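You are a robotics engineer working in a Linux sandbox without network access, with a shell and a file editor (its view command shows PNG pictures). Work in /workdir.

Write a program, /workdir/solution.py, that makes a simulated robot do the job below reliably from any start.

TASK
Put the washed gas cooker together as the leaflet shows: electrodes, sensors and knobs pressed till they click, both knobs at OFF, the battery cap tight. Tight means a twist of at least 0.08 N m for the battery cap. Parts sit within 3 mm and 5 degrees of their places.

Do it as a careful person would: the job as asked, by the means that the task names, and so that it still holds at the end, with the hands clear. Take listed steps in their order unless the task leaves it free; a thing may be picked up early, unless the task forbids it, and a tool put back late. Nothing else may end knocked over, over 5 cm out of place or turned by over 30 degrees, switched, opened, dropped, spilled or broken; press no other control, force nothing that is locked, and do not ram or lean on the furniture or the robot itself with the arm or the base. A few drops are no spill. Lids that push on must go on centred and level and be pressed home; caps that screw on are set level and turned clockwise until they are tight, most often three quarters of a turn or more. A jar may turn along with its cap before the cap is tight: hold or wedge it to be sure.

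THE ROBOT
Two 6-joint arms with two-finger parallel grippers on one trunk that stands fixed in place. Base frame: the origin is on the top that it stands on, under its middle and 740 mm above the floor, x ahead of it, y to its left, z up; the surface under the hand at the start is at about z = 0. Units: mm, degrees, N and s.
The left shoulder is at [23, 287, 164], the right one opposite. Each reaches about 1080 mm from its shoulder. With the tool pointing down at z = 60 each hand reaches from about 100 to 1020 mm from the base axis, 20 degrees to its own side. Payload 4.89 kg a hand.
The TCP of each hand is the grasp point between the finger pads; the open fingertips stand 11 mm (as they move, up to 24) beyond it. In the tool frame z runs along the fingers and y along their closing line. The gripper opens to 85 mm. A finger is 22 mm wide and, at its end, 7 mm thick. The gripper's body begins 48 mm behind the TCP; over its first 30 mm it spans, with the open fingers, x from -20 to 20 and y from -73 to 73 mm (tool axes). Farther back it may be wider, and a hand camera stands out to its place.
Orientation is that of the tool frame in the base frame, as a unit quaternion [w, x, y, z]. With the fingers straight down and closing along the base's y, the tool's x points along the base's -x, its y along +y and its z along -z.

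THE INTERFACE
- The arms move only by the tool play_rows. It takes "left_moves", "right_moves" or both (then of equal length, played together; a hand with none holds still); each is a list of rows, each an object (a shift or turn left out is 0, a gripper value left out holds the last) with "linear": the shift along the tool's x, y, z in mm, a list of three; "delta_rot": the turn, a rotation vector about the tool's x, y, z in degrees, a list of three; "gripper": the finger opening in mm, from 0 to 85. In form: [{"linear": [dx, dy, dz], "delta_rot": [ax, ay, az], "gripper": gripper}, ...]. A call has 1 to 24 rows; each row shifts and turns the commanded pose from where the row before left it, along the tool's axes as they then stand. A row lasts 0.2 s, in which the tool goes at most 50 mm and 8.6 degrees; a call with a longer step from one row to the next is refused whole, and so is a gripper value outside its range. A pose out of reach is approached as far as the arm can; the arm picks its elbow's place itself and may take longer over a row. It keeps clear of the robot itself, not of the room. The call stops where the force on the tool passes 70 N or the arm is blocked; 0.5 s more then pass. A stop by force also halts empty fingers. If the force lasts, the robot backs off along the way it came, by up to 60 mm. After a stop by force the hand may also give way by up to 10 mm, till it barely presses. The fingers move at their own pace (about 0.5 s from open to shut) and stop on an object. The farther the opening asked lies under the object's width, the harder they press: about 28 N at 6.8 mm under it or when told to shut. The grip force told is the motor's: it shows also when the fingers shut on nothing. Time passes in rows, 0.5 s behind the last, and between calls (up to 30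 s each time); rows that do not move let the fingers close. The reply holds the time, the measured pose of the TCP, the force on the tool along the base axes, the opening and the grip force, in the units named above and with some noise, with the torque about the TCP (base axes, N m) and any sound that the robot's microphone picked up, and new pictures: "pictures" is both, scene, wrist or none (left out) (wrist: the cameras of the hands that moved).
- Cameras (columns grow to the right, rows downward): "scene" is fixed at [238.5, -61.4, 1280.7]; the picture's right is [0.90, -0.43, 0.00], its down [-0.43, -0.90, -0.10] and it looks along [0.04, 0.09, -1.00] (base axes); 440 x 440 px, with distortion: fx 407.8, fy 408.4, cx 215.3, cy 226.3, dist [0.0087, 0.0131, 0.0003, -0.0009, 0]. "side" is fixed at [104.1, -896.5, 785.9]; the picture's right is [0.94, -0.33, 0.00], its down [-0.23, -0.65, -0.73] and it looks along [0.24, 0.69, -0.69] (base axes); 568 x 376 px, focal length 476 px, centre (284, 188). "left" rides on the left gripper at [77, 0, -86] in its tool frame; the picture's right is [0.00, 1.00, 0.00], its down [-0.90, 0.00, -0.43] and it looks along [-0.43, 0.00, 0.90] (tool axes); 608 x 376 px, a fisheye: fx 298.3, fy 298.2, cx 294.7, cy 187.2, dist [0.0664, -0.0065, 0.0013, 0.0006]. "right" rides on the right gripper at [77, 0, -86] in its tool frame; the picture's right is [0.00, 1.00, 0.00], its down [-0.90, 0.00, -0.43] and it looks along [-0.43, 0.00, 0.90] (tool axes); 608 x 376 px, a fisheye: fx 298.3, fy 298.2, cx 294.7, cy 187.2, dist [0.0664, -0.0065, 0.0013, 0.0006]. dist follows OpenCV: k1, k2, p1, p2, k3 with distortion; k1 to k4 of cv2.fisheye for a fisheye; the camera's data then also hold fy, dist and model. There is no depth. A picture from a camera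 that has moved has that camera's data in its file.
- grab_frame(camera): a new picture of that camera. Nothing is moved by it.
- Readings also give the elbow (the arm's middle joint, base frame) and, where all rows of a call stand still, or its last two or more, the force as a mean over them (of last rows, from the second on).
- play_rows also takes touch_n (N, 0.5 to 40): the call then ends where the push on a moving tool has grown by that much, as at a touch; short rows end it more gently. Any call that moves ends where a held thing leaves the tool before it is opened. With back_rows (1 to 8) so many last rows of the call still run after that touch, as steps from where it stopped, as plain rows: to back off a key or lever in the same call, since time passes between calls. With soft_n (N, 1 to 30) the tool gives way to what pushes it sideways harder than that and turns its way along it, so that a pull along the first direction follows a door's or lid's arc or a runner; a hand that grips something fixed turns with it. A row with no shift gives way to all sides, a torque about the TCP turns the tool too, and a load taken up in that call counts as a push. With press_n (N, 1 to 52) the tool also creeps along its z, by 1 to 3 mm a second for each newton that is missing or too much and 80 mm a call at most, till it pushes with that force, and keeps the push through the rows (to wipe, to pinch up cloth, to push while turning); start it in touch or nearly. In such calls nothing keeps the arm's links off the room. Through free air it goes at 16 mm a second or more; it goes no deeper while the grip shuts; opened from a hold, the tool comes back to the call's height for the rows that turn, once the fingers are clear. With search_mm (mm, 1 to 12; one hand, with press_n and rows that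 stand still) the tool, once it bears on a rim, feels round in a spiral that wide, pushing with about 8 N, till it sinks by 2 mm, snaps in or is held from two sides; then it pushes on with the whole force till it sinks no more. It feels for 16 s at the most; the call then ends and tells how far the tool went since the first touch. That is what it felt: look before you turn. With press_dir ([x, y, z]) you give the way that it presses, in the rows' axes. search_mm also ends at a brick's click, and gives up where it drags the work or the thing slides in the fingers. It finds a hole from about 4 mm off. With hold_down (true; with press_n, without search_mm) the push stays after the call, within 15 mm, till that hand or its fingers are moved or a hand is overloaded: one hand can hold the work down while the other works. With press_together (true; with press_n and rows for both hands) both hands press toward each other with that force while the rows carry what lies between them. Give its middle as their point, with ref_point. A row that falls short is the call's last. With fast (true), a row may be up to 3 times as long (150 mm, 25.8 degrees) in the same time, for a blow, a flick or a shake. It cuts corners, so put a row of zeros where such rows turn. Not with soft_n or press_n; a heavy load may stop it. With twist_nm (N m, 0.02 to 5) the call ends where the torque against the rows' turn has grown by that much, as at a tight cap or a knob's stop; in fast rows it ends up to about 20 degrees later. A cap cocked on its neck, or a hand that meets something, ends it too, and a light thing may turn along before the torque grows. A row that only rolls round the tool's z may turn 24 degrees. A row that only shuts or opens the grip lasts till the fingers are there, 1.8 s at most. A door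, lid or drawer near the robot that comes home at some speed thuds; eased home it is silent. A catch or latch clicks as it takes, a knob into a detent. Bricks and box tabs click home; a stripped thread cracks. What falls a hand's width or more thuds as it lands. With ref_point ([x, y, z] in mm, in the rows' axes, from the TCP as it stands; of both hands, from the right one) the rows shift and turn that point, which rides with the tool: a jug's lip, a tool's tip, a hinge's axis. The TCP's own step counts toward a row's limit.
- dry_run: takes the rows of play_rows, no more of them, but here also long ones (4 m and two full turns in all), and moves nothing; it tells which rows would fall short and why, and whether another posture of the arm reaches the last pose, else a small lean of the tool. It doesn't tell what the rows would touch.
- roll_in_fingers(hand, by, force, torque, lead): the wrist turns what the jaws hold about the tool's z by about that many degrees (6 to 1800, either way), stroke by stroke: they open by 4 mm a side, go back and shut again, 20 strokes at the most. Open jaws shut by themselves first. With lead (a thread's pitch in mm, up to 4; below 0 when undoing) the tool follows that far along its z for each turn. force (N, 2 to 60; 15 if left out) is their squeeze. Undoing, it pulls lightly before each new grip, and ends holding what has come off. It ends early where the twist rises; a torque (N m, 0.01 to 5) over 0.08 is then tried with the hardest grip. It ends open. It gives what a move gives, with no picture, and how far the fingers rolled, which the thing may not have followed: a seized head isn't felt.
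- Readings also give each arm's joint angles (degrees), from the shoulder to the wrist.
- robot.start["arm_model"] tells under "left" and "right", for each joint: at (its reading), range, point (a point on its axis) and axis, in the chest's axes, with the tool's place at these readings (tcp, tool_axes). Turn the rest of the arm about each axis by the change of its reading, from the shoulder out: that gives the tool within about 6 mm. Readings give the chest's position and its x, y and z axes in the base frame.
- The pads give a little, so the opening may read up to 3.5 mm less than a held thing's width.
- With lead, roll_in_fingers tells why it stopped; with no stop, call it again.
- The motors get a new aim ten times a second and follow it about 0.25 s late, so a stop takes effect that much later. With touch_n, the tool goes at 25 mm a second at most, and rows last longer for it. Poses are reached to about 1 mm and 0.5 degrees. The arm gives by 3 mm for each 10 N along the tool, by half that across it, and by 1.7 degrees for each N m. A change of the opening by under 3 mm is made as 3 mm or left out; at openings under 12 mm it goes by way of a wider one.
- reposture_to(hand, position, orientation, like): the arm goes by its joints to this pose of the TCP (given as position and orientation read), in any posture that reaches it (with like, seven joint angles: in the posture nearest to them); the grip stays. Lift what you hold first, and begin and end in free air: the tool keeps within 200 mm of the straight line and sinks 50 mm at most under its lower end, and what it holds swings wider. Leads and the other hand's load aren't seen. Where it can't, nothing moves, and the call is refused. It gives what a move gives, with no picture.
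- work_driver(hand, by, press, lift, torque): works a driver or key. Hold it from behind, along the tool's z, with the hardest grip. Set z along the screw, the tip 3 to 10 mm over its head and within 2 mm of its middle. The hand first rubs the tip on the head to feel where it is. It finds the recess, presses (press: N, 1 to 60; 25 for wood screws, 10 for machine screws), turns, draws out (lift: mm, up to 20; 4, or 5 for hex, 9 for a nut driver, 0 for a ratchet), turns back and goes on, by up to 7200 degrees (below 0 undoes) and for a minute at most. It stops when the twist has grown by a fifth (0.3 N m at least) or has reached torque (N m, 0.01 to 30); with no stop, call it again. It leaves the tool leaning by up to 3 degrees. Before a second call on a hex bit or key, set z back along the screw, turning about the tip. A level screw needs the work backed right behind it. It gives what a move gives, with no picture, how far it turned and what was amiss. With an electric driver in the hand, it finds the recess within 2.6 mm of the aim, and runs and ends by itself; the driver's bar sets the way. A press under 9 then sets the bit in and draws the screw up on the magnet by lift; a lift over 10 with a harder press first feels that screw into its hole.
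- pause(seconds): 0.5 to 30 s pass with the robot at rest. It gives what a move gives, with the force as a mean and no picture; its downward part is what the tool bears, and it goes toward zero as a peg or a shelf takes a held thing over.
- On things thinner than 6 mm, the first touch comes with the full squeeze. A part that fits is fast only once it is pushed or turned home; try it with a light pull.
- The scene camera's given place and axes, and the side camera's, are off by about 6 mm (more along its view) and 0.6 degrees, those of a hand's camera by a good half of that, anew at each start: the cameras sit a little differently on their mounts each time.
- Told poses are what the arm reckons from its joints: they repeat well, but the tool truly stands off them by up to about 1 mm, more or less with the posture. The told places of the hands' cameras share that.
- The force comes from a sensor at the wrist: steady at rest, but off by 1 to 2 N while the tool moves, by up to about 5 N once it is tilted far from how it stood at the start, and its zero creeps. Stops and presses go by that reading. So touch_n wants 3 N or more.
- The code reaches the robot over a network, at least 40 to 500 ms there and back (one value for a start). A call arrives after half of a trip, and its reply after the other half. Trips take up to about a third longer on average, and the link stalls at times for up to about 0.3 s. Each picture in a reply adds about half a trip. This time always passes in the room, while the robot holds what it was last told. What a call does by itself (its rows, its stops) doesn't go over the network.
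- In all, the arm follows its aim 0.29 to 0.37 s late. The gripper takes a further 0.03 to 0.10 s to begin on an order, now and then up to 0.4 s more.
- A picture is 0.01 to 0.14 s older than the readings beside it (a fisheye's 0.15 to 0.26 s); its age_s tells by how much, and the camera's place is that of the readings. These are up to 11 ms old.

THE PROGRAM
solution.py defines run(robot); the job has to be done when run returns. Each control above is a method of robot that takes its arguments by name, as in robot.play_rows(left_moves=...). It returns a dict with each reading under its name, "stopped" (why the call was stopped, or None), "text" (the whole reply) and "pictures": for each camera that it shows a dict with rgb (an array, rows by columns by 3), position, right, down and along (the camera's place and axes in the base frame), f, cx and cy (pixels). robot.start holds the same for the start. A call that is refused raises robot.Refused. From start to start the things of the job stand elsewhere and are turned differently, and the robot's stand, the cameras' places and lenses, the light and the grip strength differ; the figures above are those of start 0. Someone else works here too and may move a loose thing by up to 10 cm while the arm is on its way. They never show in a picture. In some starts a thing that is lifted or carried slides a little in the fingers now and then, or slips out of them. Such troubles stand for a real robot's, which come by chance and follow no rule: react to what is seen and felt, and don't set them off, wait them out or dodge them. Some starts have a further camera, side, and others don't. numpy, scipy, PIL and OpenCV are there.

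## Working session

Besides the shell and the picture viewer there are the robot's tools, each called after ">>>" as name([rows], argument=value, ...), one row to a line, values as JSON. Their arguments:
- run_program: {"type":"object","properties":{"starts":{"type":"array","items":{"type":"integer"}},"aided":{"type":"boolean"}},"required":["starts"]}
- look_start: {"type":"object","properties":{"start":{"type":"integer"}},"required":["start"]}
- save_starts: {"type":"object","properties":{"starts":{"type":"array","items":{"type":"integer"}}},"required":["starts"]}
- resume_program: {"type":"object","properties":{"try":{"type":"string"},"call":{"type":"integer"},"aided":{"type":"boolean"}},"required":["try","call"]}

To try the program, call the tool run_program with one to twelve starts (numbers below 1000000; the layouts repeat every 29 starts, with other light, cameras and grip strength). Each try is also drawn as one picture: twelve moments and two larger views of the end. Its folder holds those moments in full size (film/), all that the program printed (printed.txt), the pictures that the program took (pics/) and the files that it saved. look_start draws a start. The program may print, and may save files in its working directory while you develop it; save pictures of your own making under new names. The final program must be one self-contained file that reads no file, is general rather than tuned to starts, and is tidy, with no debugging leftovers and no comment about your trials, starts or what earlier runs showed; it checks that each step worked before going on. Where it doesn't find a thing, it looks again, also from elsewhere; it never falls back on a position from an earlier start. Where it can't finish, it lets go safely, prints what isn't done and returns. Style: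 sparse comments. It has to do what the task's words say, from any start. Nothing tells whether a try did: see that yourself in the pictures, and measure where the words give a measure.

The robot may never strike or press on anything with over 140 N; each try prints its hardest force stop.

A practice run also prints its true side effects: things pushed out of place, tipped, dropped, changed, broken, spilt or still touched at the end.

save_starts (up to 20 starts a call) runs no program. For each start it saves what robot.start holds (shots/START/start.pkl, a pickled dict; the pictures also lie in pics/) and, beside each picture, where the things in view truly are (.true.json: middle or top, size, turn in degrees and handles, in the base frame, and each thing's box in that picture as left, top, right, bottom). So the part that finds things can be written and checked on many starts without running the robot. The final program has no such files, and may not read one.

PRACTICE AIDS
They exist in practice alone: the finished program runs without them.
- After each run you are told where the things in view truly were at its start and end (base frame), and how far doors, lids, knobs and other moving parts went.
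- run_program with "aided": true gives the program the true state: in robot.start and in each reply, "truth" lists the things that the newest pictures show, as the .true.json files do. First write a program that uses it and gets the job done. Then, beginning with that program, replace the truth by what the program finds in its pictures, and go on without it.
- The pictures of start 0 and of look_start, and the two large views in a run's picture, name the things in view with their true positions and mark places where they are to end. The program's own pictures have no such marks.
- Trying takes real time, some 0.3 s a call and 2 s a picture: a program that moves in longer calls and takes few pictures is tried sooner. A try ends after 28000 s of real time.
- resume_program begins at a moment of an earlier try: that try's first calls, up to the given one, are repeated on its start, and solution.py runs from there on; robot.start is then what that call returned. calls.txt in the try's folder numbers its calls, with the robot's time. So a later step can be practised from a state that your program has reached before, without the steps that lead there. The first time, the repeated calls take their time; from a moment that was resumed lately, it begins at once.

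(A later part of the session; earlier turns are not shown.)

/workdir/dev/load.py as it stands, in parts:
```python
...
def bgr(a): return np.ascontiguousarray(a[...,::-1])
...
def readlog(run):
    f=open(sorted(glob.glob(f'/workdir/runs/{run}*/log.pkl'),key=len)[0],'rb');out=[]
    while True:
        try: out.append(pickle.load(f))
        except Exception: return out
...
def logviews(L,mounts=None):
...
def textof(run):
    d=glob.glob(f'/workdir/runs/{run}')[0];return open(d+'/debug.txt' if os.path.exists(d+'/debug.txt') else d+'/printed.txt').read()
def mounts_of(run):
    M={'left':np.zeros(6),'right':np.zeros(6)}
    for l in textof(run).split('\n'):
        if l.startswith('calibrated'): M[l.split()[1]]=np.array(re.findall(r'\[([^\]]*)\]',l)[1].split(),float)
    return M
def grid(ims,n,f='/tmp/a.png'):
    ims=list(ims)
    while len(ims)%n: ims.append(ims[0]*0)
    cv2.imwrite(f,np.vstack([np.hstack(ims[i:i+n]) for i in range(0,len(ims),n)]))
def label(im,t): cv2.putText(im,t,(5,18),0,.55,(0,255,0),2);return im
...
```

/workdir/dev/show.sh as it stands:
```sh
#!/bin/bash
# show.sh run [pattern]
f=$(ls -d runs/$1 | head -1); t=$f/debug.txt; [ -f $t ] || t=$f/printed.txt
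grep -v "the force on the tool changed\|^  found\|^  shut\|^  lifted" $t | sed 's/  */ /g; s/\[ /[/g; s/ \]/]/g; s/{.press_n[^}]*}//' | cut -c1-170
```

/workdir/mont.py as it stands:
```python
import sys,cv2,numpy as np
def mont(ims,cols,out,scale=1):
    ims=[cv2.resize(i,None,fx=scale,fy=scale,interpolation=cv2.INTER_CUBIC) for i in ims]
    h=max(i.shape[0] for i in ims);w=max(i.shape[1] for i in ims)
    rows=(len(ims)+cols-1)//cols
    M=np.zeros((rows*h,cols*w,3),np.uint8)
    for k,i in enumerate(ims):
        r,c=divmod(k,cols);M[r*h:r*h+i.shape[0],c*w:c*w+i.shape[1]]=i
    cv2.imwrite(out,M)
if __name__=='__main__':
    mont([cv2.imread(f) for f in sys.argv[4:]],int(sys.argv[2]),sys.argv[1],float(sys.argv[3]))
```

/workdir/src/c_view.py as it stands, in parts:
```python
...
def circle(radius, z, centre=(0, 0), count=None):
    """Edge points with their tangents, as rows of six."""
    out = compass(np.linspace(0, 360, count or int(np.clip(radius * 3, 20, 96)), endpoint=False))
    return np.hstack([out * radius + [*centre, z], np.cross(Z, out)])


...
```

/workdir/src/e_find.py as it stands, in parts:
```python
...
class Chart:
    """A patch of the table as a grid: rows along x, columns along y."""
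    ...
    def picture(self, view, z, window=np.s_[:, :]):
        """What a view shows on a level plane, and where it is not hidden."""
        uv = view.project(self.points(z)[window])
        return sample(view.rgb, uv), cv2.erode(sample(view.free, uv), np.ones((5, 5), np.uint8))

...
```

>>> run_program(starts=[1,2,3,4,5,6])

```text
start 1: the program ran to its end; ended at 994 s after 370 calls; force stops 0; side effects: none; picture: runs/017_start1/film.png
truly, at the start (base frame, mm): gas cooker body middle [441.0, 10.0, 43.0], turned -86.0 degrees; large spill ring middle [372.0, 371.0, 8.0], turned 163.0 degrees; large burner head middle [179.0, -376.0, 10.0], turned 129.0 degrees; large flame ring middle [531.0, 527.0, 6.0], turned 67.0 degrees; large burner cap middle [403.0, -496.0, 7.0], turned -134.0 degrees; pan support middle [599.0, 359.0, 30.0], turned -97.0 degrees; knob bezel middle [24.0, 176.0, 4.0], turned 126.0 degrees; small spill ring middle [362.0, -357.0, 8.0], turned -79.0 degrees; small burner head middle [223.0, 441.0, 10.0], turned -81.0 degrees; small flame ring middle [256.0, -495.0, 6.0], turned -99.0 degrees; small burner cap middle [222.0, 505.0, 7.0], turned 89.0 degrees; pan support middle [584.0, -336.0, 30.0], turned 109.0 degrees; knob bezel middle [35.0, -140.0, 4.0], turned -132.0 degrees; ignition battery middle [139.0, -19.0, 25.0], turned -154.0 degrees; white spark electrode middle [241.0, 143.0, 5.0], turned -99.0 degrees; copper flame sensor middle [177.0, -10.0, 5.0], turned -131.0 degrees
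truly, at the end (base frame, mm): gas cooker body middle [441.0, 10.0, 43.0], turned -86.0 degrees; large spill ring middle [464.0, 114.0, 70.0], turned 62.0 degrees; large burner head middle [465.0, 115.0, 78.0], turned -77.0 degrees; large flame ring middle [465.0, 115.0, 89.0], turned -49.0 degrees; large burner cap middle [465.0, 115.0, 96.0], turned -69.0 degrees; pan support middle [464.0, 115.0, 92.0], turned -86.0 degrees; knob bezel middle [342.0, 105.0, 66.0], turned -169.0 degrees; small spill ring middle [480.0, -90.0, 70.0], turned -44.0 degrees; small burner head middle [479.0, -90.0, 78.0], turned 149.0 degrees; small flame ring middle [480.0, -90.0, 89.0], turned -124.0 degrees; small burner cap middle [480.0, -91.0, 96.0], turned 78.0 degrees; pan support middle [480.0, -91.0, 92.0], turned 95.0 degrees; knob bezel middle [357.0, -99.0, 66.0], turned -157.0 degrees; ignition battery middle [349.0, 2.0, 57.0], turned -179.0 degrees; copper flame sensor middle [493.0, 90.0, 86.0], turned 57.0 degrees; gas knob middle [357.0, -100.0, 83.0], turned -85.0 degrees
seated 20 retries 8

start 2: the program ran to its end; ended at 689 s after 215 calls; force stops 0; side effects: none; picture: runs/017_start2/film.png
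truly, at the start (base frame, mm): gas cooker body middle [457.0, 194.0, 43.0], turned -88.0 degrees; large spill ring middle [207.0, 515.0, 8.0], turned -172.0 degrees; large burner head middle [404.0, -369.0, 10.0], turned -92.0 degrees; large flame ring middle [335.0, 664.0, 6.0], turned -38.0 degrees; large burner cap middle [427.0, -223.0, 7.0], turned -4.0 degrees; pan support middle [563.0, 522.0, 30.0], turned -77.0 degrees; knob bezel middle [139.0, 139.0, 4.0], turned 27.0 degrees; small spill ring middle [138.0, -191.0, 8.0], turned -28.0 degrees; small burner head middle [238.0, 733.0, 10.0], turned -121.0 degrees; small flame ring middle [159.0, -56.0, 6.0], turned -105.0 degrees; small burner cap middle [368.0, 541.0, 7.0], turned 46.0 degrees; pan support middle [580.0, -131.0, 30.0], turned -97.0 degrees; knob bezel middle [264.0, -310.0, 4.0], turned 175.0 degrees; ignition battery middle [219.0, 318.0, 25.0], turned -161.0 degrees; white spark electrode middle [180.0, 297.0, 5.0], turned 78.0 degrees; copper flame sensor middle [141.0, 247.0, 5.0], turned -8.0 degrees
truly, at the end (base frame, mm): gas cooker body middle [457.0, 194.0, 43.0], turned -88.0 degrees; large spill ring middle [207.0, 515.0, 8.0], turned -172.0 degrees; large burner head middle [404.0, -369.0, 10.0], turned -92.0 degrees; large flame ring middle [335.0, 664.0, 6.0], turned -38.0 degrees; large burner cap middle [427.0, -223.0, 7.0], turned -4.0 degrees; pan support middle [563.0, 522.0, 30.0], turned -77.0 degrees; knob bezel middle [139.0, 139.0, 4.0], turned 27.0 degrees; small spill ring middle [138.0, -191.0, 8.0], turned -28.0 degrees; small burner head middle [238.0, 733.0, 10.0], turned -121.0 degrees; small flame ring middle [159.0, -56.0, 6.0], turned -105.0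 degrees; small burner cap middle [368.0, 541.0, 7.0], turned 46.0 degrees; pan support middle [580.0, -124.0, 30.0], turned -91.0 degrees; knob bezel middle [264.0, -310.0, 4.0], turned 175.0 degrees; ignition battery middle [219.0, 318.0, 25.0], turned -161.0 degrees; white spark electrode middle [180.0, 297.0, 5.0], turned 78.0 degrees; gas knob middle [214.0, 384.0, 12.0], turned 47.0 degrees
seated 1 retries 13

start 3: the program ran to its end; ended at 545 s after 175 calls; force stops 1, the hardest at 70 N; side effects: none; picture: runs/017_start3/film.png
truly, at the start (base frame, mm): gas cooker body middle [440.0, 4.0, 43.0], turned -88.0 degrees; large spill ring middle [329.0, 339.0, 8.0], turned -142.0 degrees; large burner head middle [230.0, -309.0, 10.0], turned 61.0 degrees; large flame ring middle [325.0, 509.0, 6.0], turned 129.0 degrees; large burner cap middle [501.0, -509.0, 7.0], turned -86.0 degrees; pan support middle [537.0, 342.0, 30.0], turned -73.0 degrees; knob bezel middle [93.0, 145.0, 4.0], turned 70.0 degrees; small spill ring middle [362.0, -300.0, 8.0], turned -80.0 degrees; small burner head middle [81.0, 277.0, 10.0], turned -139.0 degrees; small flame ring middle [68.0, -260.0, 6.0], turned -154.0 degrees; small burner cap middle [415.0, 543.0, 7.0], turned 58.0 degrees; pan support middle [617.0, -341.0, 30.0], turned -109.0 degrees; knob bezel middle [357.0, -424.0, 4.0], turned 160.0 degrees; ignition battery middle [174.0, 149.0, 25.0], turned 44.0 degrees; white spark electrode middle [118.0, 8.0, 5.0], turned 15.0 degrees; copper flame sensor middle [178.0, 19.0, 5.0], turned -97.0 degrees
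truly, at the end (base frame, mm): gas cooker body middle [440.0, 4.0, 43.0], turned -88.0 degrees; large spill ring middle [411.0, 280.0, 8.0], turned 129.0 degrees; large burner head middle [230.0, -309.0, 10.0], turned 61.0 degrees; large flame ring middle [325.0, 509.0, 6.0], turned 129.0 degrees; large burner cap middle [501.0, -509.0, 7.0], turned -86.0 degrees; pan support middle [537.0, 342.0, 30.0], turned -73.0 degrees; knob bezel middle [93.0, 145.0, 4.0], turned 70.0 degrees; small spill ring middle [362.0, -300.0, 8.0], turned -80.0 degrees; small burner head middle [81.0, 277.0, 10.0], turned -139.0 degrees; small flame ring middle [68.0, -260.0, 6.0], turned -154.0 degrees; small burner cap middle [415.0, 543.0, 7.0], turned 58.0 degrees; pan support middle [617.0, -342.0, 30.0], turned -109.0 degrees; knob bezel middle [357.0, -424.0, 4.0], turned 160.0 degrees; ignition battery middle [174.0, 149.0, 25.0], turned 44.0 degrees; copper flame sensor middle [495.0, 81.0, 86.0], turned 74.0 degrees; gas knob middle [251.0, 184.0, 12.0], turned -32.0 degrees
seated 4 retries 17

start 4: the program ran to its end; ended at 1898 s after 517 calls; force stops 0; side effects: none; picture: runs/017_start4/film.png
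truly, at the start (base frame, mm): gas cooker body middle [445.0, 8.0, 43.0], turned -89.0 degrees; large spill ring middle [337.0, 326.0, 8.0], turned -92.0 degrees; large burner head middle [386.0, -500.0, 10.0], turned 110.0 degrees; large flame ring middle [692.0, 282.0, 6.0], turned -177.0 degrees; large burner cap middle [601.0, -515.0, 7.0], turned -72.0 degrees; pan support middle [532.0, 442.0, 30.0], turned 75.0 degrees; knob bezel middle [202.0, 420.0, 4.0], turned -119.0 degrees; small spill ring middle [354.0, -343.0, 8.0], turned -9.0 degrees; small burner head middle [120.0, 264.0, 10.0], turned 124.0 degrees; small flame ring middle [190.0, -435.0, 6.0], turned -143.0 degrees; small burner cap middle [363.0, 440.0, 7.0], turned 167.0 degrees; pan support middle [586.0, -344.0, 30.0], turned -160.0 degrees; knob bezel middle [90.0, -255.0, 4.0], turned -110.0 degrees; ignition battery middle [185.0, -149.0, 25.0], turned 68.0 degrees; white spark electrode middle [212.0, 111.0, 5.0], turned -149.0 degrees; copper flame sensor middle [227.0, -169.0, 5.0], turned -21.0 degrees
truly, at the end (base frame, mm): gas cooker body middle [444.0, 8.0, 43.0], turned -89.0 degrees; large spill ring middle [472.0, 112.0, 70.0], turned -146.0 degrees; large burner head middle [386.0, -500.0, 10.0], turned 110.0 degrees; large flame ring middle [692.0, 282.0, 6.0], turned -177.0 degrees; large burner cap middle [601.0, -515.0, 7.0], turned -72.0 degrees; pan support middle [532.0, 442.0, 30.0], turned 75.0 degrees; knob bezel middle [202.0, 420.0, 4.0], turned -119.0 degrees; small spill ring middle [354.0, -343.0, 8.0], turned -9.0 degrees; small burner head middle [120.0, 264.0, 10.0], turned 124.0 degrees; small flame ring middle [190.0, -435.0, 6.0], turned -143.0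 degrees; small burner cap middle [363.0, 440.0, 7.0], turned 167.0 degrees; pan support middle [586.0, -344.0, 30.0], turned -160.0 degrees; knob bezel middle [90.0, -255.0, 4.0], turned -110.0 degrees; ignition battery middle [185.0, -149.0, 25.0], turned 68.0 degrees; white spark electrode middle [500.0, -72.0, 86.0], turned 69.0 degrees; copper flame sensor middle [501.0, -116.0, 86.0], turned -16.0 degrees
seated 4 retries 14

start 5: the program ran to its end; ended at 834 s after 293 calls; force stops 0; side effects: none; picture: runs/017_start5/film.png
truly, at the start (base frame, mm): gas cooker body middle [449.0, 53.0, 43.0], turned -91.0 degrees; large spill ring middle [250.0, 372.0, 8.0], turned -165.0 degrees; large burner head middle [242.0, -464.0, 10.0], turned 88.0 degrees; large flame ring middle [278.0, 508.0, 6.0], turned 84.0 degrees; large burner cap middle [491.0, -426.0, 7.0], turned -102.0 degrees; pan support middle [576.0, 424.0, 30.0], turned 108.0 degrees; knob bezel middle [153.0, 604.0, 4.0], turned 165.0 degrees; small spill ring middle [317.0, -310.0, 8.0], turned -77.0 degrees; small burner head middle [402.0, 542.0, 10.0], turned -105.0 degrees; small flame ring middle [55.0, -237.0, 6.0], turned 73.0 degrees; small burner cap middle [431.0, 358.0, 7.0], turned -92.0 degrees; pan support middle [611.0, -286.0, 30.0], turned 101.0 degrees; knob bezel middle [455.0, -249.0, 4.0], turned -177.0 degrees; ignition battery middle [282.0, 3.0, 25.0], turned -100.0 degrees; white spark electrode middle [168.0, 109.0, 5.0], turned 140.0 degrees; copper flame sensor middle [101.0, 142.0, 5.0], turned -124.0 degrees
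truly, at the end (base frame, mm): gas cooker body middle [449.0, 54.0, 43.0], turned -91.0 degrees; large spill ring middle [483.0, 157.0, 70.0], turned 149.0 degrees; large burner head middle [482.0, 156.0, 78.0], turned -138.0 degrees; large flame ring middle [482.0, 155.0, 89.0], turned 23.0 degrees; large burner cap middle [483.0, 156.0, 96.0], turned -73.0 degrees; pan support middle [478.0, -50.0, 92.0], turned 89.0 degrees; knob bezel middle [153.0, 604.0, 4.0], turned 165.0 degrees; small spill ring middle [478.0, -49.0, 70.0], turned -138.0 degrees; small burner head middle [478.0, -50.0, 78.0], turned -150.0 degrees; small flame ring middle [479.0, -50.0, 89.0], turned -17.0 degrees; small burner cap middle [479.0, -51.0, 96.0], turned -153.0 degrees; pan support middle [483.0, 156.0, 92.0], turned 179.0 degrees; knob bezel middle [360.0, 159.0, 66.0], turned -148.0 degrees; ignition battery middle [282.0, 3.0, 25.0], turned -100.0 degrees; white spark electrode middle [510.0, 182.0, 86.0], turned -175.0 degrees; gas knob middle [266.0, 250.0, 12.0], turned -89.0 degrees
seated 15 retries 16

start 6: the program ran to its end; ended at 2905 s after 855 calls; force stops 1, the hardest at 70 N; side effects: none; picture: runs/017_start6/film.png
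truly, at the start (base frame, mm): gas cooker body middle [446.0, -100.0, 43.0], turned -90.0 degrees; large spill ring middle [117.0, 145.0, 8.0], turned -111.0 degrees; large burner head middle [420.0, -678.0, 10.0], turned -2.0 degrees; large flame ring middle [448.0, 415.0, 6.0], turned -70.0 degrees; large burner cap middle [428.0, -580.0, 7.0], turned 72.0 degrees; pan support middle [568.0, 251.0, 30.0], turned -115.0 degrees; knob bezel middle [290.0, 253.0, 4.0], turned 117.0 degrees; small spill ring middle [235.0, -484.0, 8.0], turned 140.0 degrees; small burner head middle [161.0, 313.0, 10.0], turned 75.0 degrees; small flame ring middle [133.0, -619.0, 6.0], turned -7.0 degrees; small burner cap middle [416.0, 202.0, 7.0], turned 93.0 degrees; pan support middle [615.0, -470.0, 30.0], turned 158.0 degrees; knob bezel middle [393.0, -467.0, 4.0], turned 166.0 degrees; ignition battery middle [192.0, -146.0, 25.0], turned 174.0 degrees; white spark electrode middle [109.0, -68.0, 5.0], turned -65.0 degrees; copper flame sensor middle [95.0, -135.0, 5.0], turned 144.0 degrees
truly, at the end (base frame, mm): gas cooker body middle [444.0, -100.0, 43.0], turned -91.0 degrees; large spill ring middle [475.0, 3.0, 70.0], turned 85.0 degrees; large burner head middle [477.0, 3.0, 78.0], turned 76.0 degrees; large flame ring middle [477.0, 3.0, 89.0], turned -127.0 degrees; large burner cap middle [516.0, -74.0, 73.0], turned 140.0 degrees; pan support middle [568.0, 251.0, 30.0], turned -115.0 degrees; knob bezel middle [290.0, 253.0, 4.0], turned 117.0 degrees; small spill ring middle [475.0, -202.0, 70.0], turned 169.0 degrees; small burner head middle [475.0, -204.0, 78.0], turned -91.0 degrees; small flame ring middle [476.0, -204.0, 89.0], turned 68.0 degrees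; small burner cap middle [416.0, 202.0, 7.0], turned 93.0 degrees; pan support middle [615.0, -470.0, 30.0], turned 158.0 degrees; knob bezel middle [393.0, -467.0, 4.0], turned 166.0 degrees; ignition battery middle [189.0, -125.0, 7.0], turned -179.0 degrees; gas knob middle [254.0, 46.0, 12.0], turned -36.0 degrees; white spark electrode middle [504.0, 29.0, 86.0], turned 47.0 degrees
seated 10 retries 25
```

```bash
cd /workdir; for s in 1 2 3 4 5 6; do echo "--- $s"; grep -v "^  \|^==\|^calib" runs/017_start$s/debug.txt | uniq -c | cut -c1-150; grep -h "heard" runs/017_start$s/debug.txt | grep -o "'heard': '[^']*'" | sort | uniq -c; done
```

```text
--- 1
      1 END 370 994.2 1576 61
      6 'heard': 'snap'
--- 2
      1 flame sensor: it does not go home
      1 flame sensor: it slipped out of the fingers
      2 flame sensor: it had to be sought
      8 flame sensor: there is no room to grip it
      1 Stopped, as the flame sensor could not be fitted. Not fitted: flame sensor, spark electrode, spark electrode, large spill ring, small spill ri
      1 END 215 688.7 989 75
      1 'heard': 'snap'
--- 3
      1 spark electrode: it is not in the hand
      1 large spill ring: the left arm was stopped on its way
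     13 large spill ring: there is no room to grip it
      1 Stopped, as the large spill ring could not be fitted. Not fitted: large spill ring, small spill ring, large burner head, small burner head, la
      1 END 175 545.0 758 54
      4 'heard': 'snap'
--- 4
      1 large spill ring: it slipped out of the fingers
     13 large spill ring: it had to be sought
      1 Stopped, as the large spill ring could not be fitted. Not fitted: large spill ring, small spill ring, large burner head, small burner head, la
      1 END 517 1897.5 2422 86
      4 'heard': 'snap'
--- 5
     14 knob bezel: there is no room to grip it
      1 Stopped, as the knob bezel could not be fitted. Not fitted: knob bezel, battery, gas knob, gas knob, battery cap.
      1 END 293 833.9 1125 54
      4 'heard': 'snap'
--- 6
      4 flame sensor: it does not go home
      1 small spill ring: the left arm was stopped on its way
      1 large burner cap: the right arm was stopped on its way
     13 large burner cap: it had to be sought
      1 Stopped, as the large burner cap could not be fitted. Not fitted: large burner cap, small burner cap, pan support, pan support, knob bezel, kn
      1 END 855 2905.0 3750 132
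      4 'heard': 'snap'
      1 'heard': 'thud'
```

```bash
cd /workdir && dev/show.sh 017_start1 | sed -n 4,95p
```

```text
== 0 flame sensor 0 # 31 121.3
 plan direct left [177. -8. 4.] 1.7 9 [153. 65. -34.] 16.1 [492. 91. 68.]
 look [166.2 -21.2 4.4] [1. 2.1] 0.51 [1.03 0.46] False
 at [-0.1 0.5 0.7] [-0.6 -0.2 -0.8]
 in hand [-0.4 -0.3 -0.5] 0.55 slid [0.1 0.6 -4.7] 0.75 8.8
 cooker [0.1 1.1 -0.2] [0.01 0.01 -0.4] 0.75 0.7
 down [-0.1 0.3 5.3] [-0.6 0. -3.3] 8.8 False
 #49 play_rows  stopped in row 8 (left hand): it sank and bears again, or is held from two sides; the commanded pose is now th {'the left tool went since the first touch'
 pressed [-1.9 -3.4 -3.2] [-2.1 -0.2 -1.9] 8.8 True
 cooker [0.4 1.1 -0.2] [0.03 0.01 -0.4] 0.77 0.79
 seated [0.5 0.5 -0.4] [3.1 -2.5 -0.] 0.75 1.0
== 1 flame sensor 0 # 51 202.7
 plan shift left [250. -123. 4.] 0.0 9 [76. 163. -0.] 32.0 [464. -262. 4.]
 look [239.5 -109.4 4.4] [1.5 4.] 0.62 [1.04 0.62] False
 at [-0.2 0.2 0.6] [0.1 -0.8 0.9]
 set down [-0.7 -0. -0.1] [0.2 -0.4 0.7] 8.8
== 1 flame sensor 1 # 63 229.7
 plan direct right [450. -270. 4.] 1.7 9 [-40. 150. 9.] 14.3 [504. -110. 68.]
 look [462.2 -262.3 4.4] [2.1 0.4] 0.57 [0.99 0.72] False
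 at [0.2 -0.2 0.8] [-0.4 -0.6 0.2]
 in hand [0.6 0.6 0.9] 0.65 slid [-0.2 0.5 1.7] 0.6 8.8
 cooker [0.6 -0.6 0.8] [0.11 -0.06 -0.13] 0.73 0.7
 down [0.1 0.2 8.3] [-2.4 1.5 2.8] 8.8 False
 #79 play_rows  stopped in row 8 (right hand): it sank and bears again, or is held from two sides; the commanded pose is now t {'the right tool went since the first touch
 pressed [-0.6 1.1 1.2] [-2.7 1.3 2.8] 8.8 True
 cooker [0.5 -0.9 0.8] [0.11 -0.08 -0.17] 0.73 0.84
 seated [-1.2 -2.5 -1.2] [-3.3 3.8 -0.] 0.6 1.0
== 2 spark electrode 0 # 81 274.2
 plan shift right [110. 58. 4.] 4.5 9 [91. -140. 12.] 33.6 [186. 130. 4.]
 look [112.2 72.9 4.4] [1. 0.5] 0.78 [1.61 0.76] False
 at [-0.2 -0.2 1.6] [1. 0.7 0.3]
 set down [-0.3 0.4 -0.1] [0.1 1.8 1.2] 8.8
== 2 spark electrode 1 # 93 303.8
 plan direct left [170. 130. 4.] 3.3 9 [0. 160. -0.] 16.2 [488. 145. 68.]
 look [187.7 131.5 4.4] [2. 1.5] 0.65 [1.18 0.56] False
== 2 spark electrode 2 # 95 314.2
 plan shift left [171. 132. 4.] 0.0 9 [2. 180. -0.] 26.0 [484. 282. 4.]
 look [187.6 131.7 4.4] [0.2 0.3] 0.75 [1.3 0.5] False
 at [0.8 0.2 0.6] [0. -0.5 0.9]
 set down [0.9 -0.7 0.1] [0.7 -0.1 1.4] 8.8
== 2 spark electrode 3 # 107 338.2
 plan direct left [470. 290. 4.] 1.7 9 [40. 150. -9.] 10.3 [488. 145. 68.]
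 look [485.3 282.4 4.4] [1.4 0.] 0.76 [1.26 0.6] False
 at [-0.3 0.2 1.1] [0.6 -0.2 0.5]
 in hand [-0.3 -0.7 -0.4] 0.26 slid [0.2 0.1 -5.2] 0.52 8.8
 cooker [0.1 1.1 -0.2] [0.01 0.01 -0.33] 0.77 0.72
 down [-0.3 0.9 6.4] [0.2 0.3 -1.7] 8.8 False
 #119 play_rows  stopped in row 8 (left hand): it sank and bears again, or is held from two sides; the commanded pose is now th {'the left tool went since the first touch
 pressed [-0.2 -4.5 -2.6] [-1.2 0. -1.3] 8.8 True
 cooker [0.3 1. -0.2] [0.01 0.02 -0.36] 0.78 0.85
 seated [0.1 1.2 0.2] [3.8 -0.3 0.] 0.59 1.0
== 3 spark electrode 0 # 121 371.3
 plan shift left [242. 144. 4.] 5.0 33 [18. 179. -0.] 32.1 [142. 56. 4.]
 look [237.7 128.8 4.4] [1.2 0.] 0.69 [1.18 0.55] False
 at [-0.8 -0.3 1.4] [-0.4 -0.6 0.8]
 set down [0.5 0.4 0.] [0.4 0. 1.1] 32.8
== 3 spark electrode 1 # 134 398.6
 plan direct left [150. 70. 4.] 1.7 9 [143. 82. -32.] 11.9 [500. -65. 68.]
 look [140. 59.2 4.4] [4.1 1.3] 0.8 [1.04 0.67] False
== 3 spark electrode 2 # 135 401.0
 plan direct left [148. 74. 4.] 3.3 9 [144. 86. -25.] 32.2 [500. -65. 68.]
 look [140. 59.1 4.4] [0.1 0.2] 0.75 [1.06 0.77] False
 at [0.6 0.5 0.5] [0.1 -0.4 0.2]
 in hand [-1.3 0.6 -1.7] 0.5 slid [0.1 0.5 -3.4] 0.58 8.8
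 cooker [0. 1.4 0.1] [-0.01 -0. -0.31] 0.72 0.28
 down [-0.3 -0.5 6.8] [-0.3 -0.5 -3.1] 8.8 False
 #148 play_rows  stopped in row 8 (left hand): it sank and bears again, or is held from two sides; the commanded pose is now th {'the left tool went since the first touch
 pressed [-2. -4.6 -1.6] [-0.9 0.5 -2.3] 8.8 True
 cooker [0.1 1.3 -0.2] [0.01 -0.01 -0.36] 0.74 0.4
 seated [0.4 1.6 -0.6] [2.5 -0.6 0.] 0.61 1.0
== 4 large spill ring 0 # 150 440.7
 plan direct left [371. 372. 7.] 0 5 [60. -144. -54.] 25.0 [463. 116. 61.]
 look [370.8 373.2 -0.] [1.3 0.] 0.64 False
 at [-0.6 0.3 0.] [-0.1 -1. 1.]
 in hand [2.1 -0.7 0.1] 0.67 slid [-1.4 -1.4 -0.9] 0.67 5.2
 cooker [0. 0.3 -0.2] [0.02 0. 0.02] 0.65 0.35
 down [0.5 -0.5 -0.8] [1. -0.4 1.7] 5.2 False
 pressed [0.4 -0.5 -0.7] [1.3 -1.3 3.2] 5.2 False
 cooker [-0.5 0.9 -0.1] [0.04 0.01 -0.44] 0.68 0.34
 seated [0.2 -0.1 0.9] [-0.4 -1.7 -0.] 0.7 0.96
== 5 small spill ring 0 # 162 467.6
 plan direct left [361. -355. 7.] 1 5 [-60. -144. 54.] 26.3 [480. -90. 61.]
 look [361.5 -354.9 -0.] [0.4 0.] 0.65 False
 at [-0.5 -0.2 -0.] [-0.5 0. -1.9]
 in hand [-1.3 0.2 0.4] 0.53 slid [0.9 -0.2 -1.3] 0.62 4.8
 cooker [-0.3 0.9 -0.5] [-0. -0.02 -0.31] 0.64 0.35
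 down [1.2 -0.6 0.6] [-0.3 -0.2 -1.7] 4.8 False
 pressed [1.1 -0.7 0.8] [0.7 0.4 5.2] 4.8 False
 cooker [-0.2 1.4 -0.1] [0.01 0. -0.44] 0.6 0.38
 seated [0.5 -0.3 0.] [-2. -1.1 0.] 0.58 0.94
== 6 large burner head 0 # 174 493.0
 plan direct right [178. -373. 10.] 10.5 58 [36. -134. 14.] 29.8 [463. 116. 67.]
```

```bash
cd /workdir && for s in 2; do dev/show.sh 017_start$s | sed -n 3,75p; done; echo; dev/show.sh 017_start3 | grep -A14 "== 4 large spill ring 0"
```

```text
 missing [] 19
== 0 flame sensor 0 # 33 131.7
 plan direct left [217. 59. 4.] 1.7 9 [116. 112. -26.] 15.0 [514. 271. 68.]
 look [215.7 42.6 4.4] [0.3 2.] 0.63 [1.08 0.67] False
 at [0.5 -0.4 0.1] [-0.4 -0.7 -0.6]
 in hand [-0.1 0.4 -0.1] 0.23 slid [0.1 -0.6 -4.5] 0.5 8.9
 cooker [0.9 1.3 -0.1] [-0.01 0.04 0.27] 0.7 0.65
 down [-0.5 -0.7 -1.1] [-0.9 -2.1 -0.9] 8.9 False
 #46 play_rows  None {'heard': 'snap'}
 pressed [-0.1 -0.7 -10.7] [-1.9 -2.9 13.5] 8.9 True
 cooker [1. 1.2 0.] [-0.03 0.08 0.24] 0.71 0.8
 seated [1.2 2.6 -0.6] [7.3 -2.9 0.] 0.63 1.0
== 1 flame sensor 0 # 48 200.1
 plan shift left [142. 247. 4.] 7.5 9 [-31. -147. -8.] 32.9 [184. 45. 4.]
 look [158.5 245.1 4.4] [0.9 1.1] 0.76 [0.77 0.47] False
 at [-1.2 0.5 -0.1] [0.1 0.1 1.8]
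 set down [0.3 -0.7 0.3] [-0.2 0. 1.7] 8.9
== 1 flame sensor 1 # 61 230.4
 plan direct left [170. 54. 4.] 1.7 9 [40. 150. -9.] 11.5 [515. 70. 68.]
 look [184.3 45.7 4.4] [0.3 0.2] 0.71 [1.42 0.64] False
 at [0.8 -0.2 0.1] [-0.6 -0.9 -0.2]
 in hand [0.2 0.8 0.2] 0.48 slid [-0.1 1.8 0.1] 0.65 8.9
 cooker [0.7 0. -0.2] [0.05 -0.03 0.28] 0.74 0.69
 down [0.1 0.5 2.3] [-0.5 -0.8 3.1] 8.9 False
 pressed [0.2 0.7 -4.5] [-0.8 -2.3 16.9] 8.9 False
 again [0.5 -1.1 -12.7] [0.9 -5.3 34.5] 8.9 False
 again [0.2 -1.6 -15.9] [-1. -6.8 34.9] 8.9 False
 in hand [0.1 0.3 0.1] 0.57 slid [0. -2.1 3.8] 0.39 8.9
 cooker [0.9 0.4 -0.5] [0.05 -0.03 0.3] 0.75 0.7
 down [0.3 0. -4.2] [-0.7 -0.6 1.7] 8.9 False
 pressed [0.3 -1.9 -15.4] [1.3 -5.7 23.5] 8.9 False
 again [0.2 -2.1 -18.7] [0.7 -4.3 33.9] 8.9 False
 again [-0.1 -3.4 -22.2] [0.9 -8.2 33.8] 8.5 False
 in hand [0. 0.1 0.] 0.51 slid [0.2 -0.1 -5.7] 0.58 8.5
 cooker [0.7 0.2 -0.4] [0.03 -0.02 0.29] 0.74 0.69
 down [-0.2 -0.2 -4.4] [-0.6 -0.5 2.] 8.5 False
 pressed [0.9 -2.5 -27.4] [3.6 -9.1 10.1] 8.1 False
 again [0.4 -1.3 -30.2] [-0.4 -3.1 31.6] 8.9 False
 again [0.3 -1.9 -33.4] [0.2 -4.1 34.5] 8.9 False
flame sensor: it does not go home
== 1 flame sensor 2 # 110 320.4
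 set down [0.3 -0.1 3.6] [-0.3 -0.6 1.1] 8.9
 plan direct left [450. -86. 4.] 1.7 9 [-40. 150. 9.] 13.1 [515. 70. 68.]
 look [428.7 -102.4 4.4] [43.1 167.8] 0.1 [0.71 0.06] False
 gone pan support [581. -131. 4.] 0.12371401839967168
 missing [] 2
== 1 flame sensor 3 # 122 346.0
 plan direct left [421. -105. 4.] 1.7 9 [-39. 151. 9.] 13.1 [515. 70. 68.]
 look [435.8 -96.4 4.4] [0.5 0.8] 0.76 [1.13 0.67] False
 at [0.6 -0.2 0.1] [-0.4 -0.4 0.7]
 in hand [0.1 1. 0.2] 0.55 slid [-0.1 1.4 0.1] 0.6 8.9
 cooker [0.6 -0. -0.4] [0.05 -0.02 0.3] 0.74 0.7
 down [0.1 0.2 -3.] [-0.6 -0.3 4.7] 8.9 False
 pressed [-0. -1.4 -9.5] [-0.6 -7. 23.8] 8.9 False
 again [0.2 -1.5 -12.6] [-0.6 -6.4 33.5] 8.9 False
 again [-0.3 -1.9 -15.8] [-1.7 -6. 34.1] 8.9 False
 in hand [0.4 0.7 0.6] 0.5 slid [0.1 -1.7 2.8] 0.36 8.9
 cooker [0.8 0.3 -0.3] [0.03 -0.01 0.31] 0.74 0.69
 down [-0.2 0. -3.9] [-0.7 -0.5 2.] 8.9 False
 pressed [-0.2 -2.1 -15.7] [0.2 -7.5 23.4] 8.9 False
 again [-0.3 -2.2 -18.7] [-0.8 -6.7 34.1] 8.9 False
 again [-0.6 -3.5 -22.5] [-1.1 -10.3 31.3] 8.1 False
 #157 play_rows {'pictures': 'wrist'} stopped in row 4 (left hand): the held thing left the tool; the commanded pose is now the measured one 
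flame sensor: it slipped out of the fingers
== 1 flame sensor 4 # 157 419.6
 LOST at [514. 72. 115.]
 missing ['flame sensor'] 1
 missing ['flame sensor'] 19
flame sensor: it had to be sought
== 1 flame sensor 5 # 187 547.2
 missing [] 24
flame sensor: it had to be sought
== 1 flame sensor 6 # 214 669.1

== 4 large spill ring 0 # 164 512.7
 plan direct left [330. 340. 7.] 0 5 [76. -132. -49.] 25.2 [468. 107. 61.]
 look [330.7 339.9 -0.] [0.9 0.] 0.67 False
 at [-0.1 0.1 0.1] [0.7 -1.7 1.2]
 #171 play_rows {'pictures': 'wrist'} stopped in row 15 (left hand): the held thing left the tool; the commanded pose is now the measured one 
large spill ring: the left arm was stopped on its way
== 4 large spill ring 1 # 171 529.4
 LOST at [465. 201. 109.]
 missing [] 3
large spill ring: there is no room to grip it
== 4 large spill ring 2 # 174 538.0
large spill ring: there is no room to grip it
== 4 large spill ring 3 # 174 538.0
large spill ring: there is no room to grip it
== 4 large spill ring 4 # 174 538.0
```

```bash
cd /workdir && dev/show.sh 017_start4 | grep -A12 "== 4 large spill ring 0"; echo; dev/show.sh 017_start5 | grep -A3 "== 15 knob bezel 0"; echo;  dev/show.sh 017_start6 | grep -A12 "== 5 small spill ring 0\|== 10 large burner cap 0"
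```

```text
== 4 large spill ring 0 # 109 342.2
 plan direct right [337. 327. 7.] 0 5 [91. -118. -44.] 26.4 [473. 112. 62.]
 look [336.5 327.3 -0.] [0.7 0.] 0.64 False
 at [-0.3 -0.7 0.5] [-1.2 0.9 -0.9]
 in hand [0.1 -0.2 0.2] 0.16 slid [-0.1 -0.4 0.2] 0.15 4.5
 cooker [0.1 0.9 -0.6] [-0.01 0. -0.47] 0.6 0.35
 down [0.1 -0.2 7.4] [0.9 0.4 0.1] 4.5 False
 pressed [0.9 -1.3 3.5] [1.4 -3.6 4.4] 4.5 False
 in hand [0.8 1.6 0.9] 0.56 slid [-0.9 -0.3 0.9] 0.48 4.5
 #122 play_rows  None {'the right tool went since the first touch': [0.1, -8.3, -1.0]}
 searched [0.4 -7.6 3.1] [3. 5.5 4.3] 4.5 False
 #123 play_rows {} stopped in row 5 (right hand): the held thing left the tool; the commanded pose is now the measured one 
large spill ring: it slipped out of the fingers

== 15 knob bezel 0 # 292 826.9
knob bezel: there is no room to grip it
== 15 knob bezel 1 # 292 826.9
knob bezel: there is no room to grip it

== 5 small spill ring 0 # 359 932.7
 plan direct left [235. -485. 7.] 1 5 [-60. -144. 54.] 27.1 [478. -203. 62.]
 look [236.9 -484.1 -0.] [1.8 0.] 0.6 False
 at [0.8 -0.5 -0.1] [1. 0.3 -0.1]
 #366 play_rows {'pictures': 'wrist'} stopped in row 9 (left hand): the held thing left the tool; the commanded pose is now the measured one {'heard': 'thud'}
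small spill ring: the left arm was stopped on its way
== 5 small spill ring 1 # 366 948.2
 LOST at [424. -303. 125.]
 missing [] 8
 plan direct right [358. -389. 7.] 0 5 [21. 162. 61.] 27.8 [478. -203. 62.]
 look [357.4 -388.2 -0.] [1.3 0.] 0.61 False
 at [-0.3 -0.7 0.1] [1.5 1.6 -0.1]
 in hand [-0.4 -1.2 0.1] 0.45 slid [1. 0.8 -2.7] 0.51 5.3
--
== 10 large burner cap 0 # 455 1194.3
 plan direct right [427. -580. 7.] 0.0 58 [69. 166. -0.] 8.2 [478. 3. 87.]
 look [427.6 -580.4 -0.] [0.3 0.] 0.81 False
 at [-0.4 -0.5 0.3] [-0.1 -0.2 0.4]
 #462 play_rows {'pictures': 'wrist'} stopped in row 19 (right hand): the held thing left the tool; the commanded pose is now the measured one 
large burner cap: the right arm was stopped on its way
== 10 large burner cap 1 # 462 1211.0
 LOST at [480. 1. 139.]
 missing ['large burner cap'] 1
 gone battery [192. -147. 25.] 0.10123301061810738
 missing ['large burner cap'] 19
large burner cap: it had to be sought
== 10 large burner cap 2 # 489 1321.6
```

```bash
cd /workdir && cat > dev/pics.py <<'EOF'
import sys; sys.path.insert(0,'/workdir/dev')
from load import *
run=sys.argv[1]; ns=[int(a) for a in sys.argv[3].split(',')]; mode=sys.argv[2]
L=readlog(run); ims=[]
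for n in ns:
    n2=next(k for k in range(n,len(L)) if L[k][2].get('pictures'))
    for c,p in L[n2][2]['pictures'].items():
        im=cv2.rotate(bgr(p['rgb']),cv2.ROTATE_180)
        im=(255*(im/255.)**0.75).astype(np.uint8)
        if mode=='z': im=cv2.resize(im[90:300,190:440],None,fx=1.7,fy=1.7,interpolation=cv2.INTER_CUBIC)
        ims.append(label(im.copy(),f'{n2} {L[n2][3]}'))
if os.path.exists('/tmp/a.png'): os.remove('/tmp/a.png')
grid(ims,3 if mode=='z' else 2)
EOF
python3 dev/pics.py 017_start2 z 34,42,47,62,70,76,88,100,122; grep -n "" runs/017_start2/calls.txt | sed -n 60,90p | cut -c1-150
```

```text
60:60 229.1 s play_rows
61:61 230.4 s play_rows
62:62 233.8 s play_rows
63:63 236.7 s play_rows
64:64 238.3 s play_rows
65:65 242.0 s play_rows
66:66 243.1 s play_rows
67:67 244.4 s play_rows
68:68 245.8 s play_rows
69:69 250.4 s play_rows
70:70 251.9 s play_rows
71:71 253.2 s play_rows
72:72 254.6 s play_rows
73:73 255.9 s play_rows
74:74 258.2 s play_rows
75:75 260.5 s play_rows
76:76 262.5 s play_rows
77:77 263.4 s play_rows
78:78 264.6 s play_rows
79:79 267.0 s play_rows
80:80 268.6 s play_rows
81:81 269.6 s play_rows
82:82 270.7 s play_rows
83:83 273.1 s play_rows
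84:84 274.8 s play_rows
85:85 276.6 s play_rows
86:86 278.0 s play_rows
87:87 280.6 s play_rows
88:88 282.9 s play_rows
89:89 284.9 s play_rows
90:90 285.9 s play_rows
```

View /tmp/a.png

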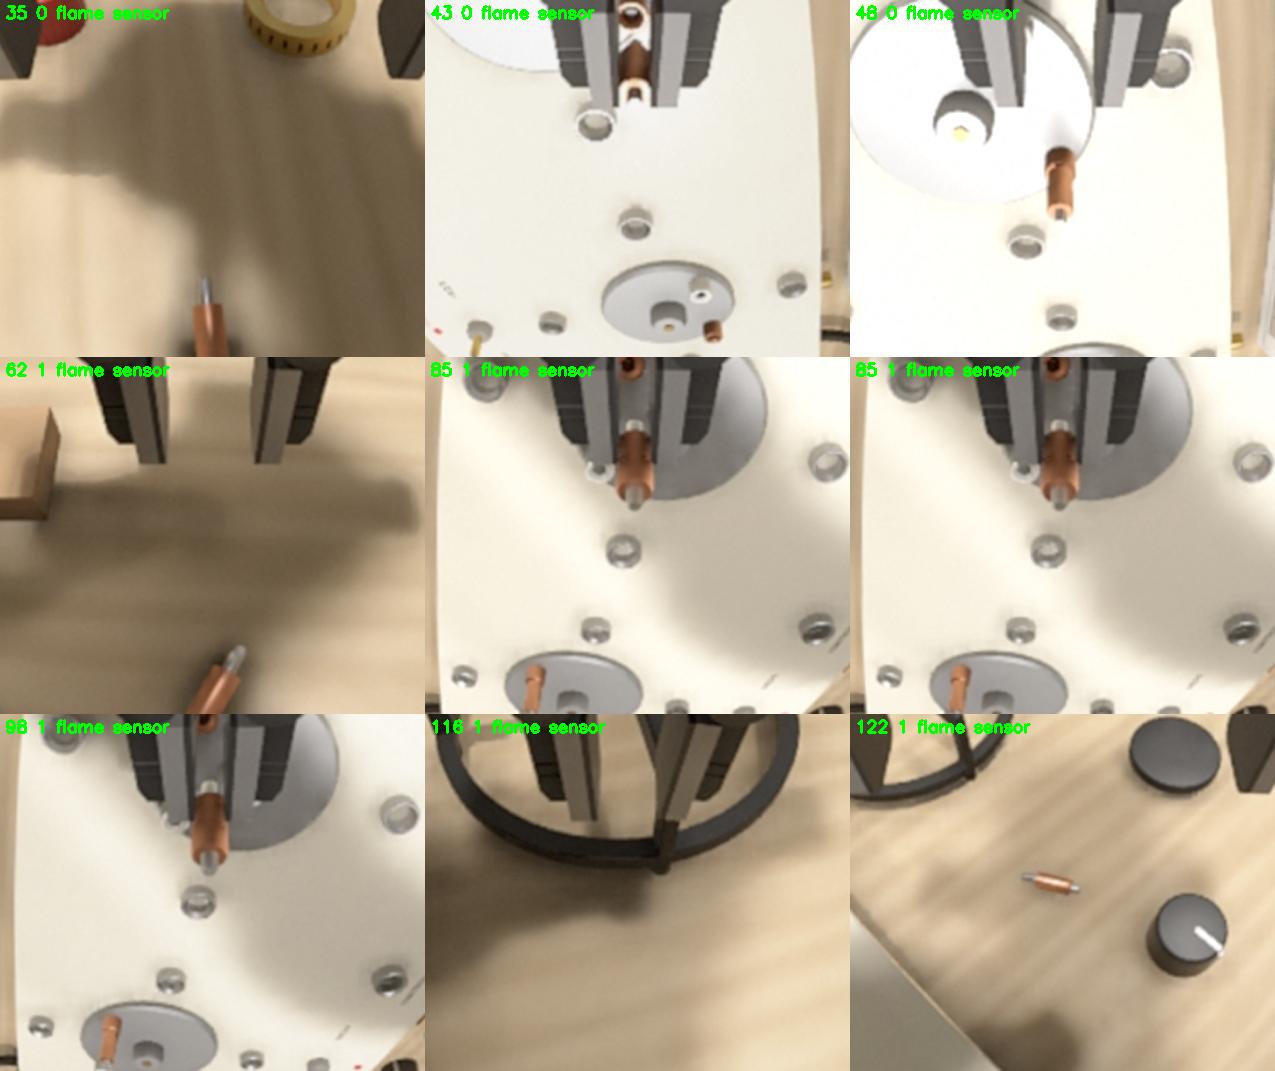

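```bash
cd /workdir && cat > dev/t20.py <<'EOF'
import sys; sys.path.insert(0,'/workdir/dev')
from load import *
# top looks at pins, rectified on the pin's plane
ims=[]
for run in sys.argv[1:]:
    L=readlog(run);V={v.n:v for v in logviews(L,mounts_of(run))};tx=textof(run).split('\n');n0=0
    for i,l in enumerate(tx):
        if l.startswith('=='): n0=int(l.split('#')[1].split()[0]);pin='sensor' in l or 'electrode' in l
        if l.startswith('  look') and pin:
            p=np.array(re.findall(r'\[([^\]]*)\]',l)[0].split(),float);m=np.array(re.findall(r'\[([^\]]*)\]',tx[i-1])[0].split(),float)
            v=V[min(k for k in V if k>n0)]
            d=(m-p)*[1,1,0]
            ch=Chart(p[:2]-40,p[:2]+40,0.25);rgb,_=ch.picture(v,4.4)
            im=bgr((255*(rgb/rgb.max())**.8).astype(np.uint8));cv2.circle(im,(160,160),2,(0,255,0),-1)
            c=((m[:2]-p[:2]+40)*4).astype(int)[::-1];im=cv2.getRectSubPix(im,(210,210),tuple(c.astype(float)))
            ims.append(label(im,f'{run[-2:]} {v.n} '+re.findall(r'\[([^\]]*)\]',l)[2]))
if os.path.exists('/tmp/a.png'): os.remove('/tmp/a.png')
grid(ims,6)
EOF
python3 dev/t20.py 017_start2 017_start6 017_start1 017_start3
```

```text
Traceback (most recent call last):
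  File "/workdir/dev/t20.py", line 10, in <module>
    p=np.array(re.findall(r'\[([^\]]*)\]',l)[0].split(),float);m=np.array(re.findall(r'\[([^\]]*)\]',tx[i-1])[0].split(),float)
                                                                          ~~~~~~~~~~~~~~~~~~~~~~~~~~~~~~~~~~~^^^
IndexError: list index out of range
```

View /tmp/a.png

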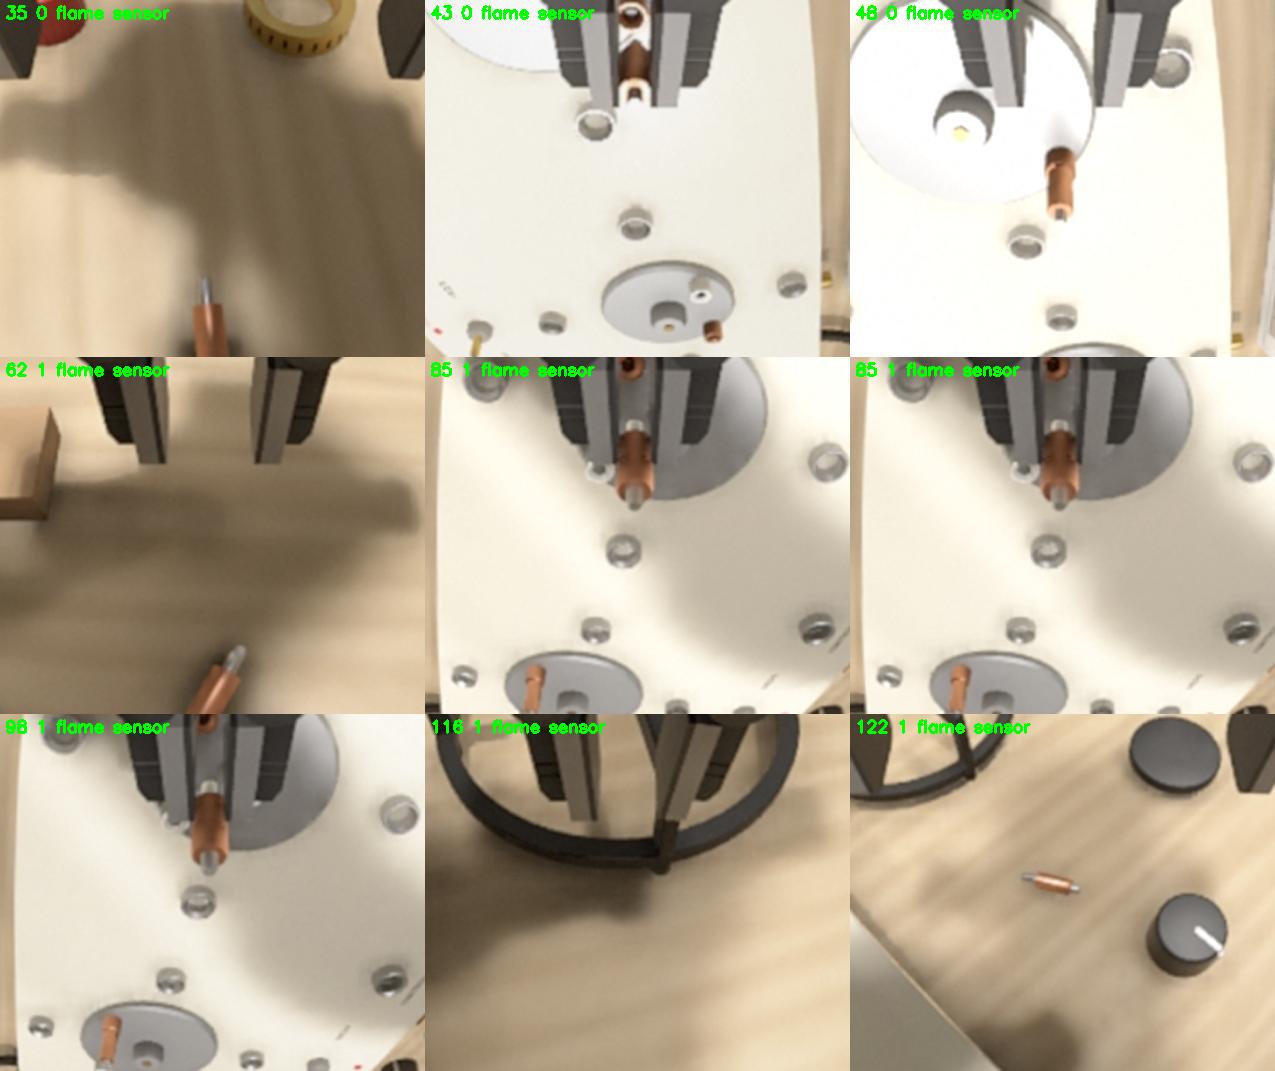

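```bash
cd /workdir && rm -f /tmp/a.png; sed -i "s/m=np.array(re.findall(r'\\\\\[(\[^\\\\\]\]\*)\\\\\]',tx\[i-1\])\[0\].split(),float)/m=np.array(re.findall(r'\\\\[([^\\\\]]*)\\\\]',next(t for t in tx[i::-1] if t.startswith('  plan')))[0].split(),float)/" dev/t20.py && python3 dev/t20.py 017_start2 017_start6 017_start1 017_start3 && echo ok
```

```text
ok
```

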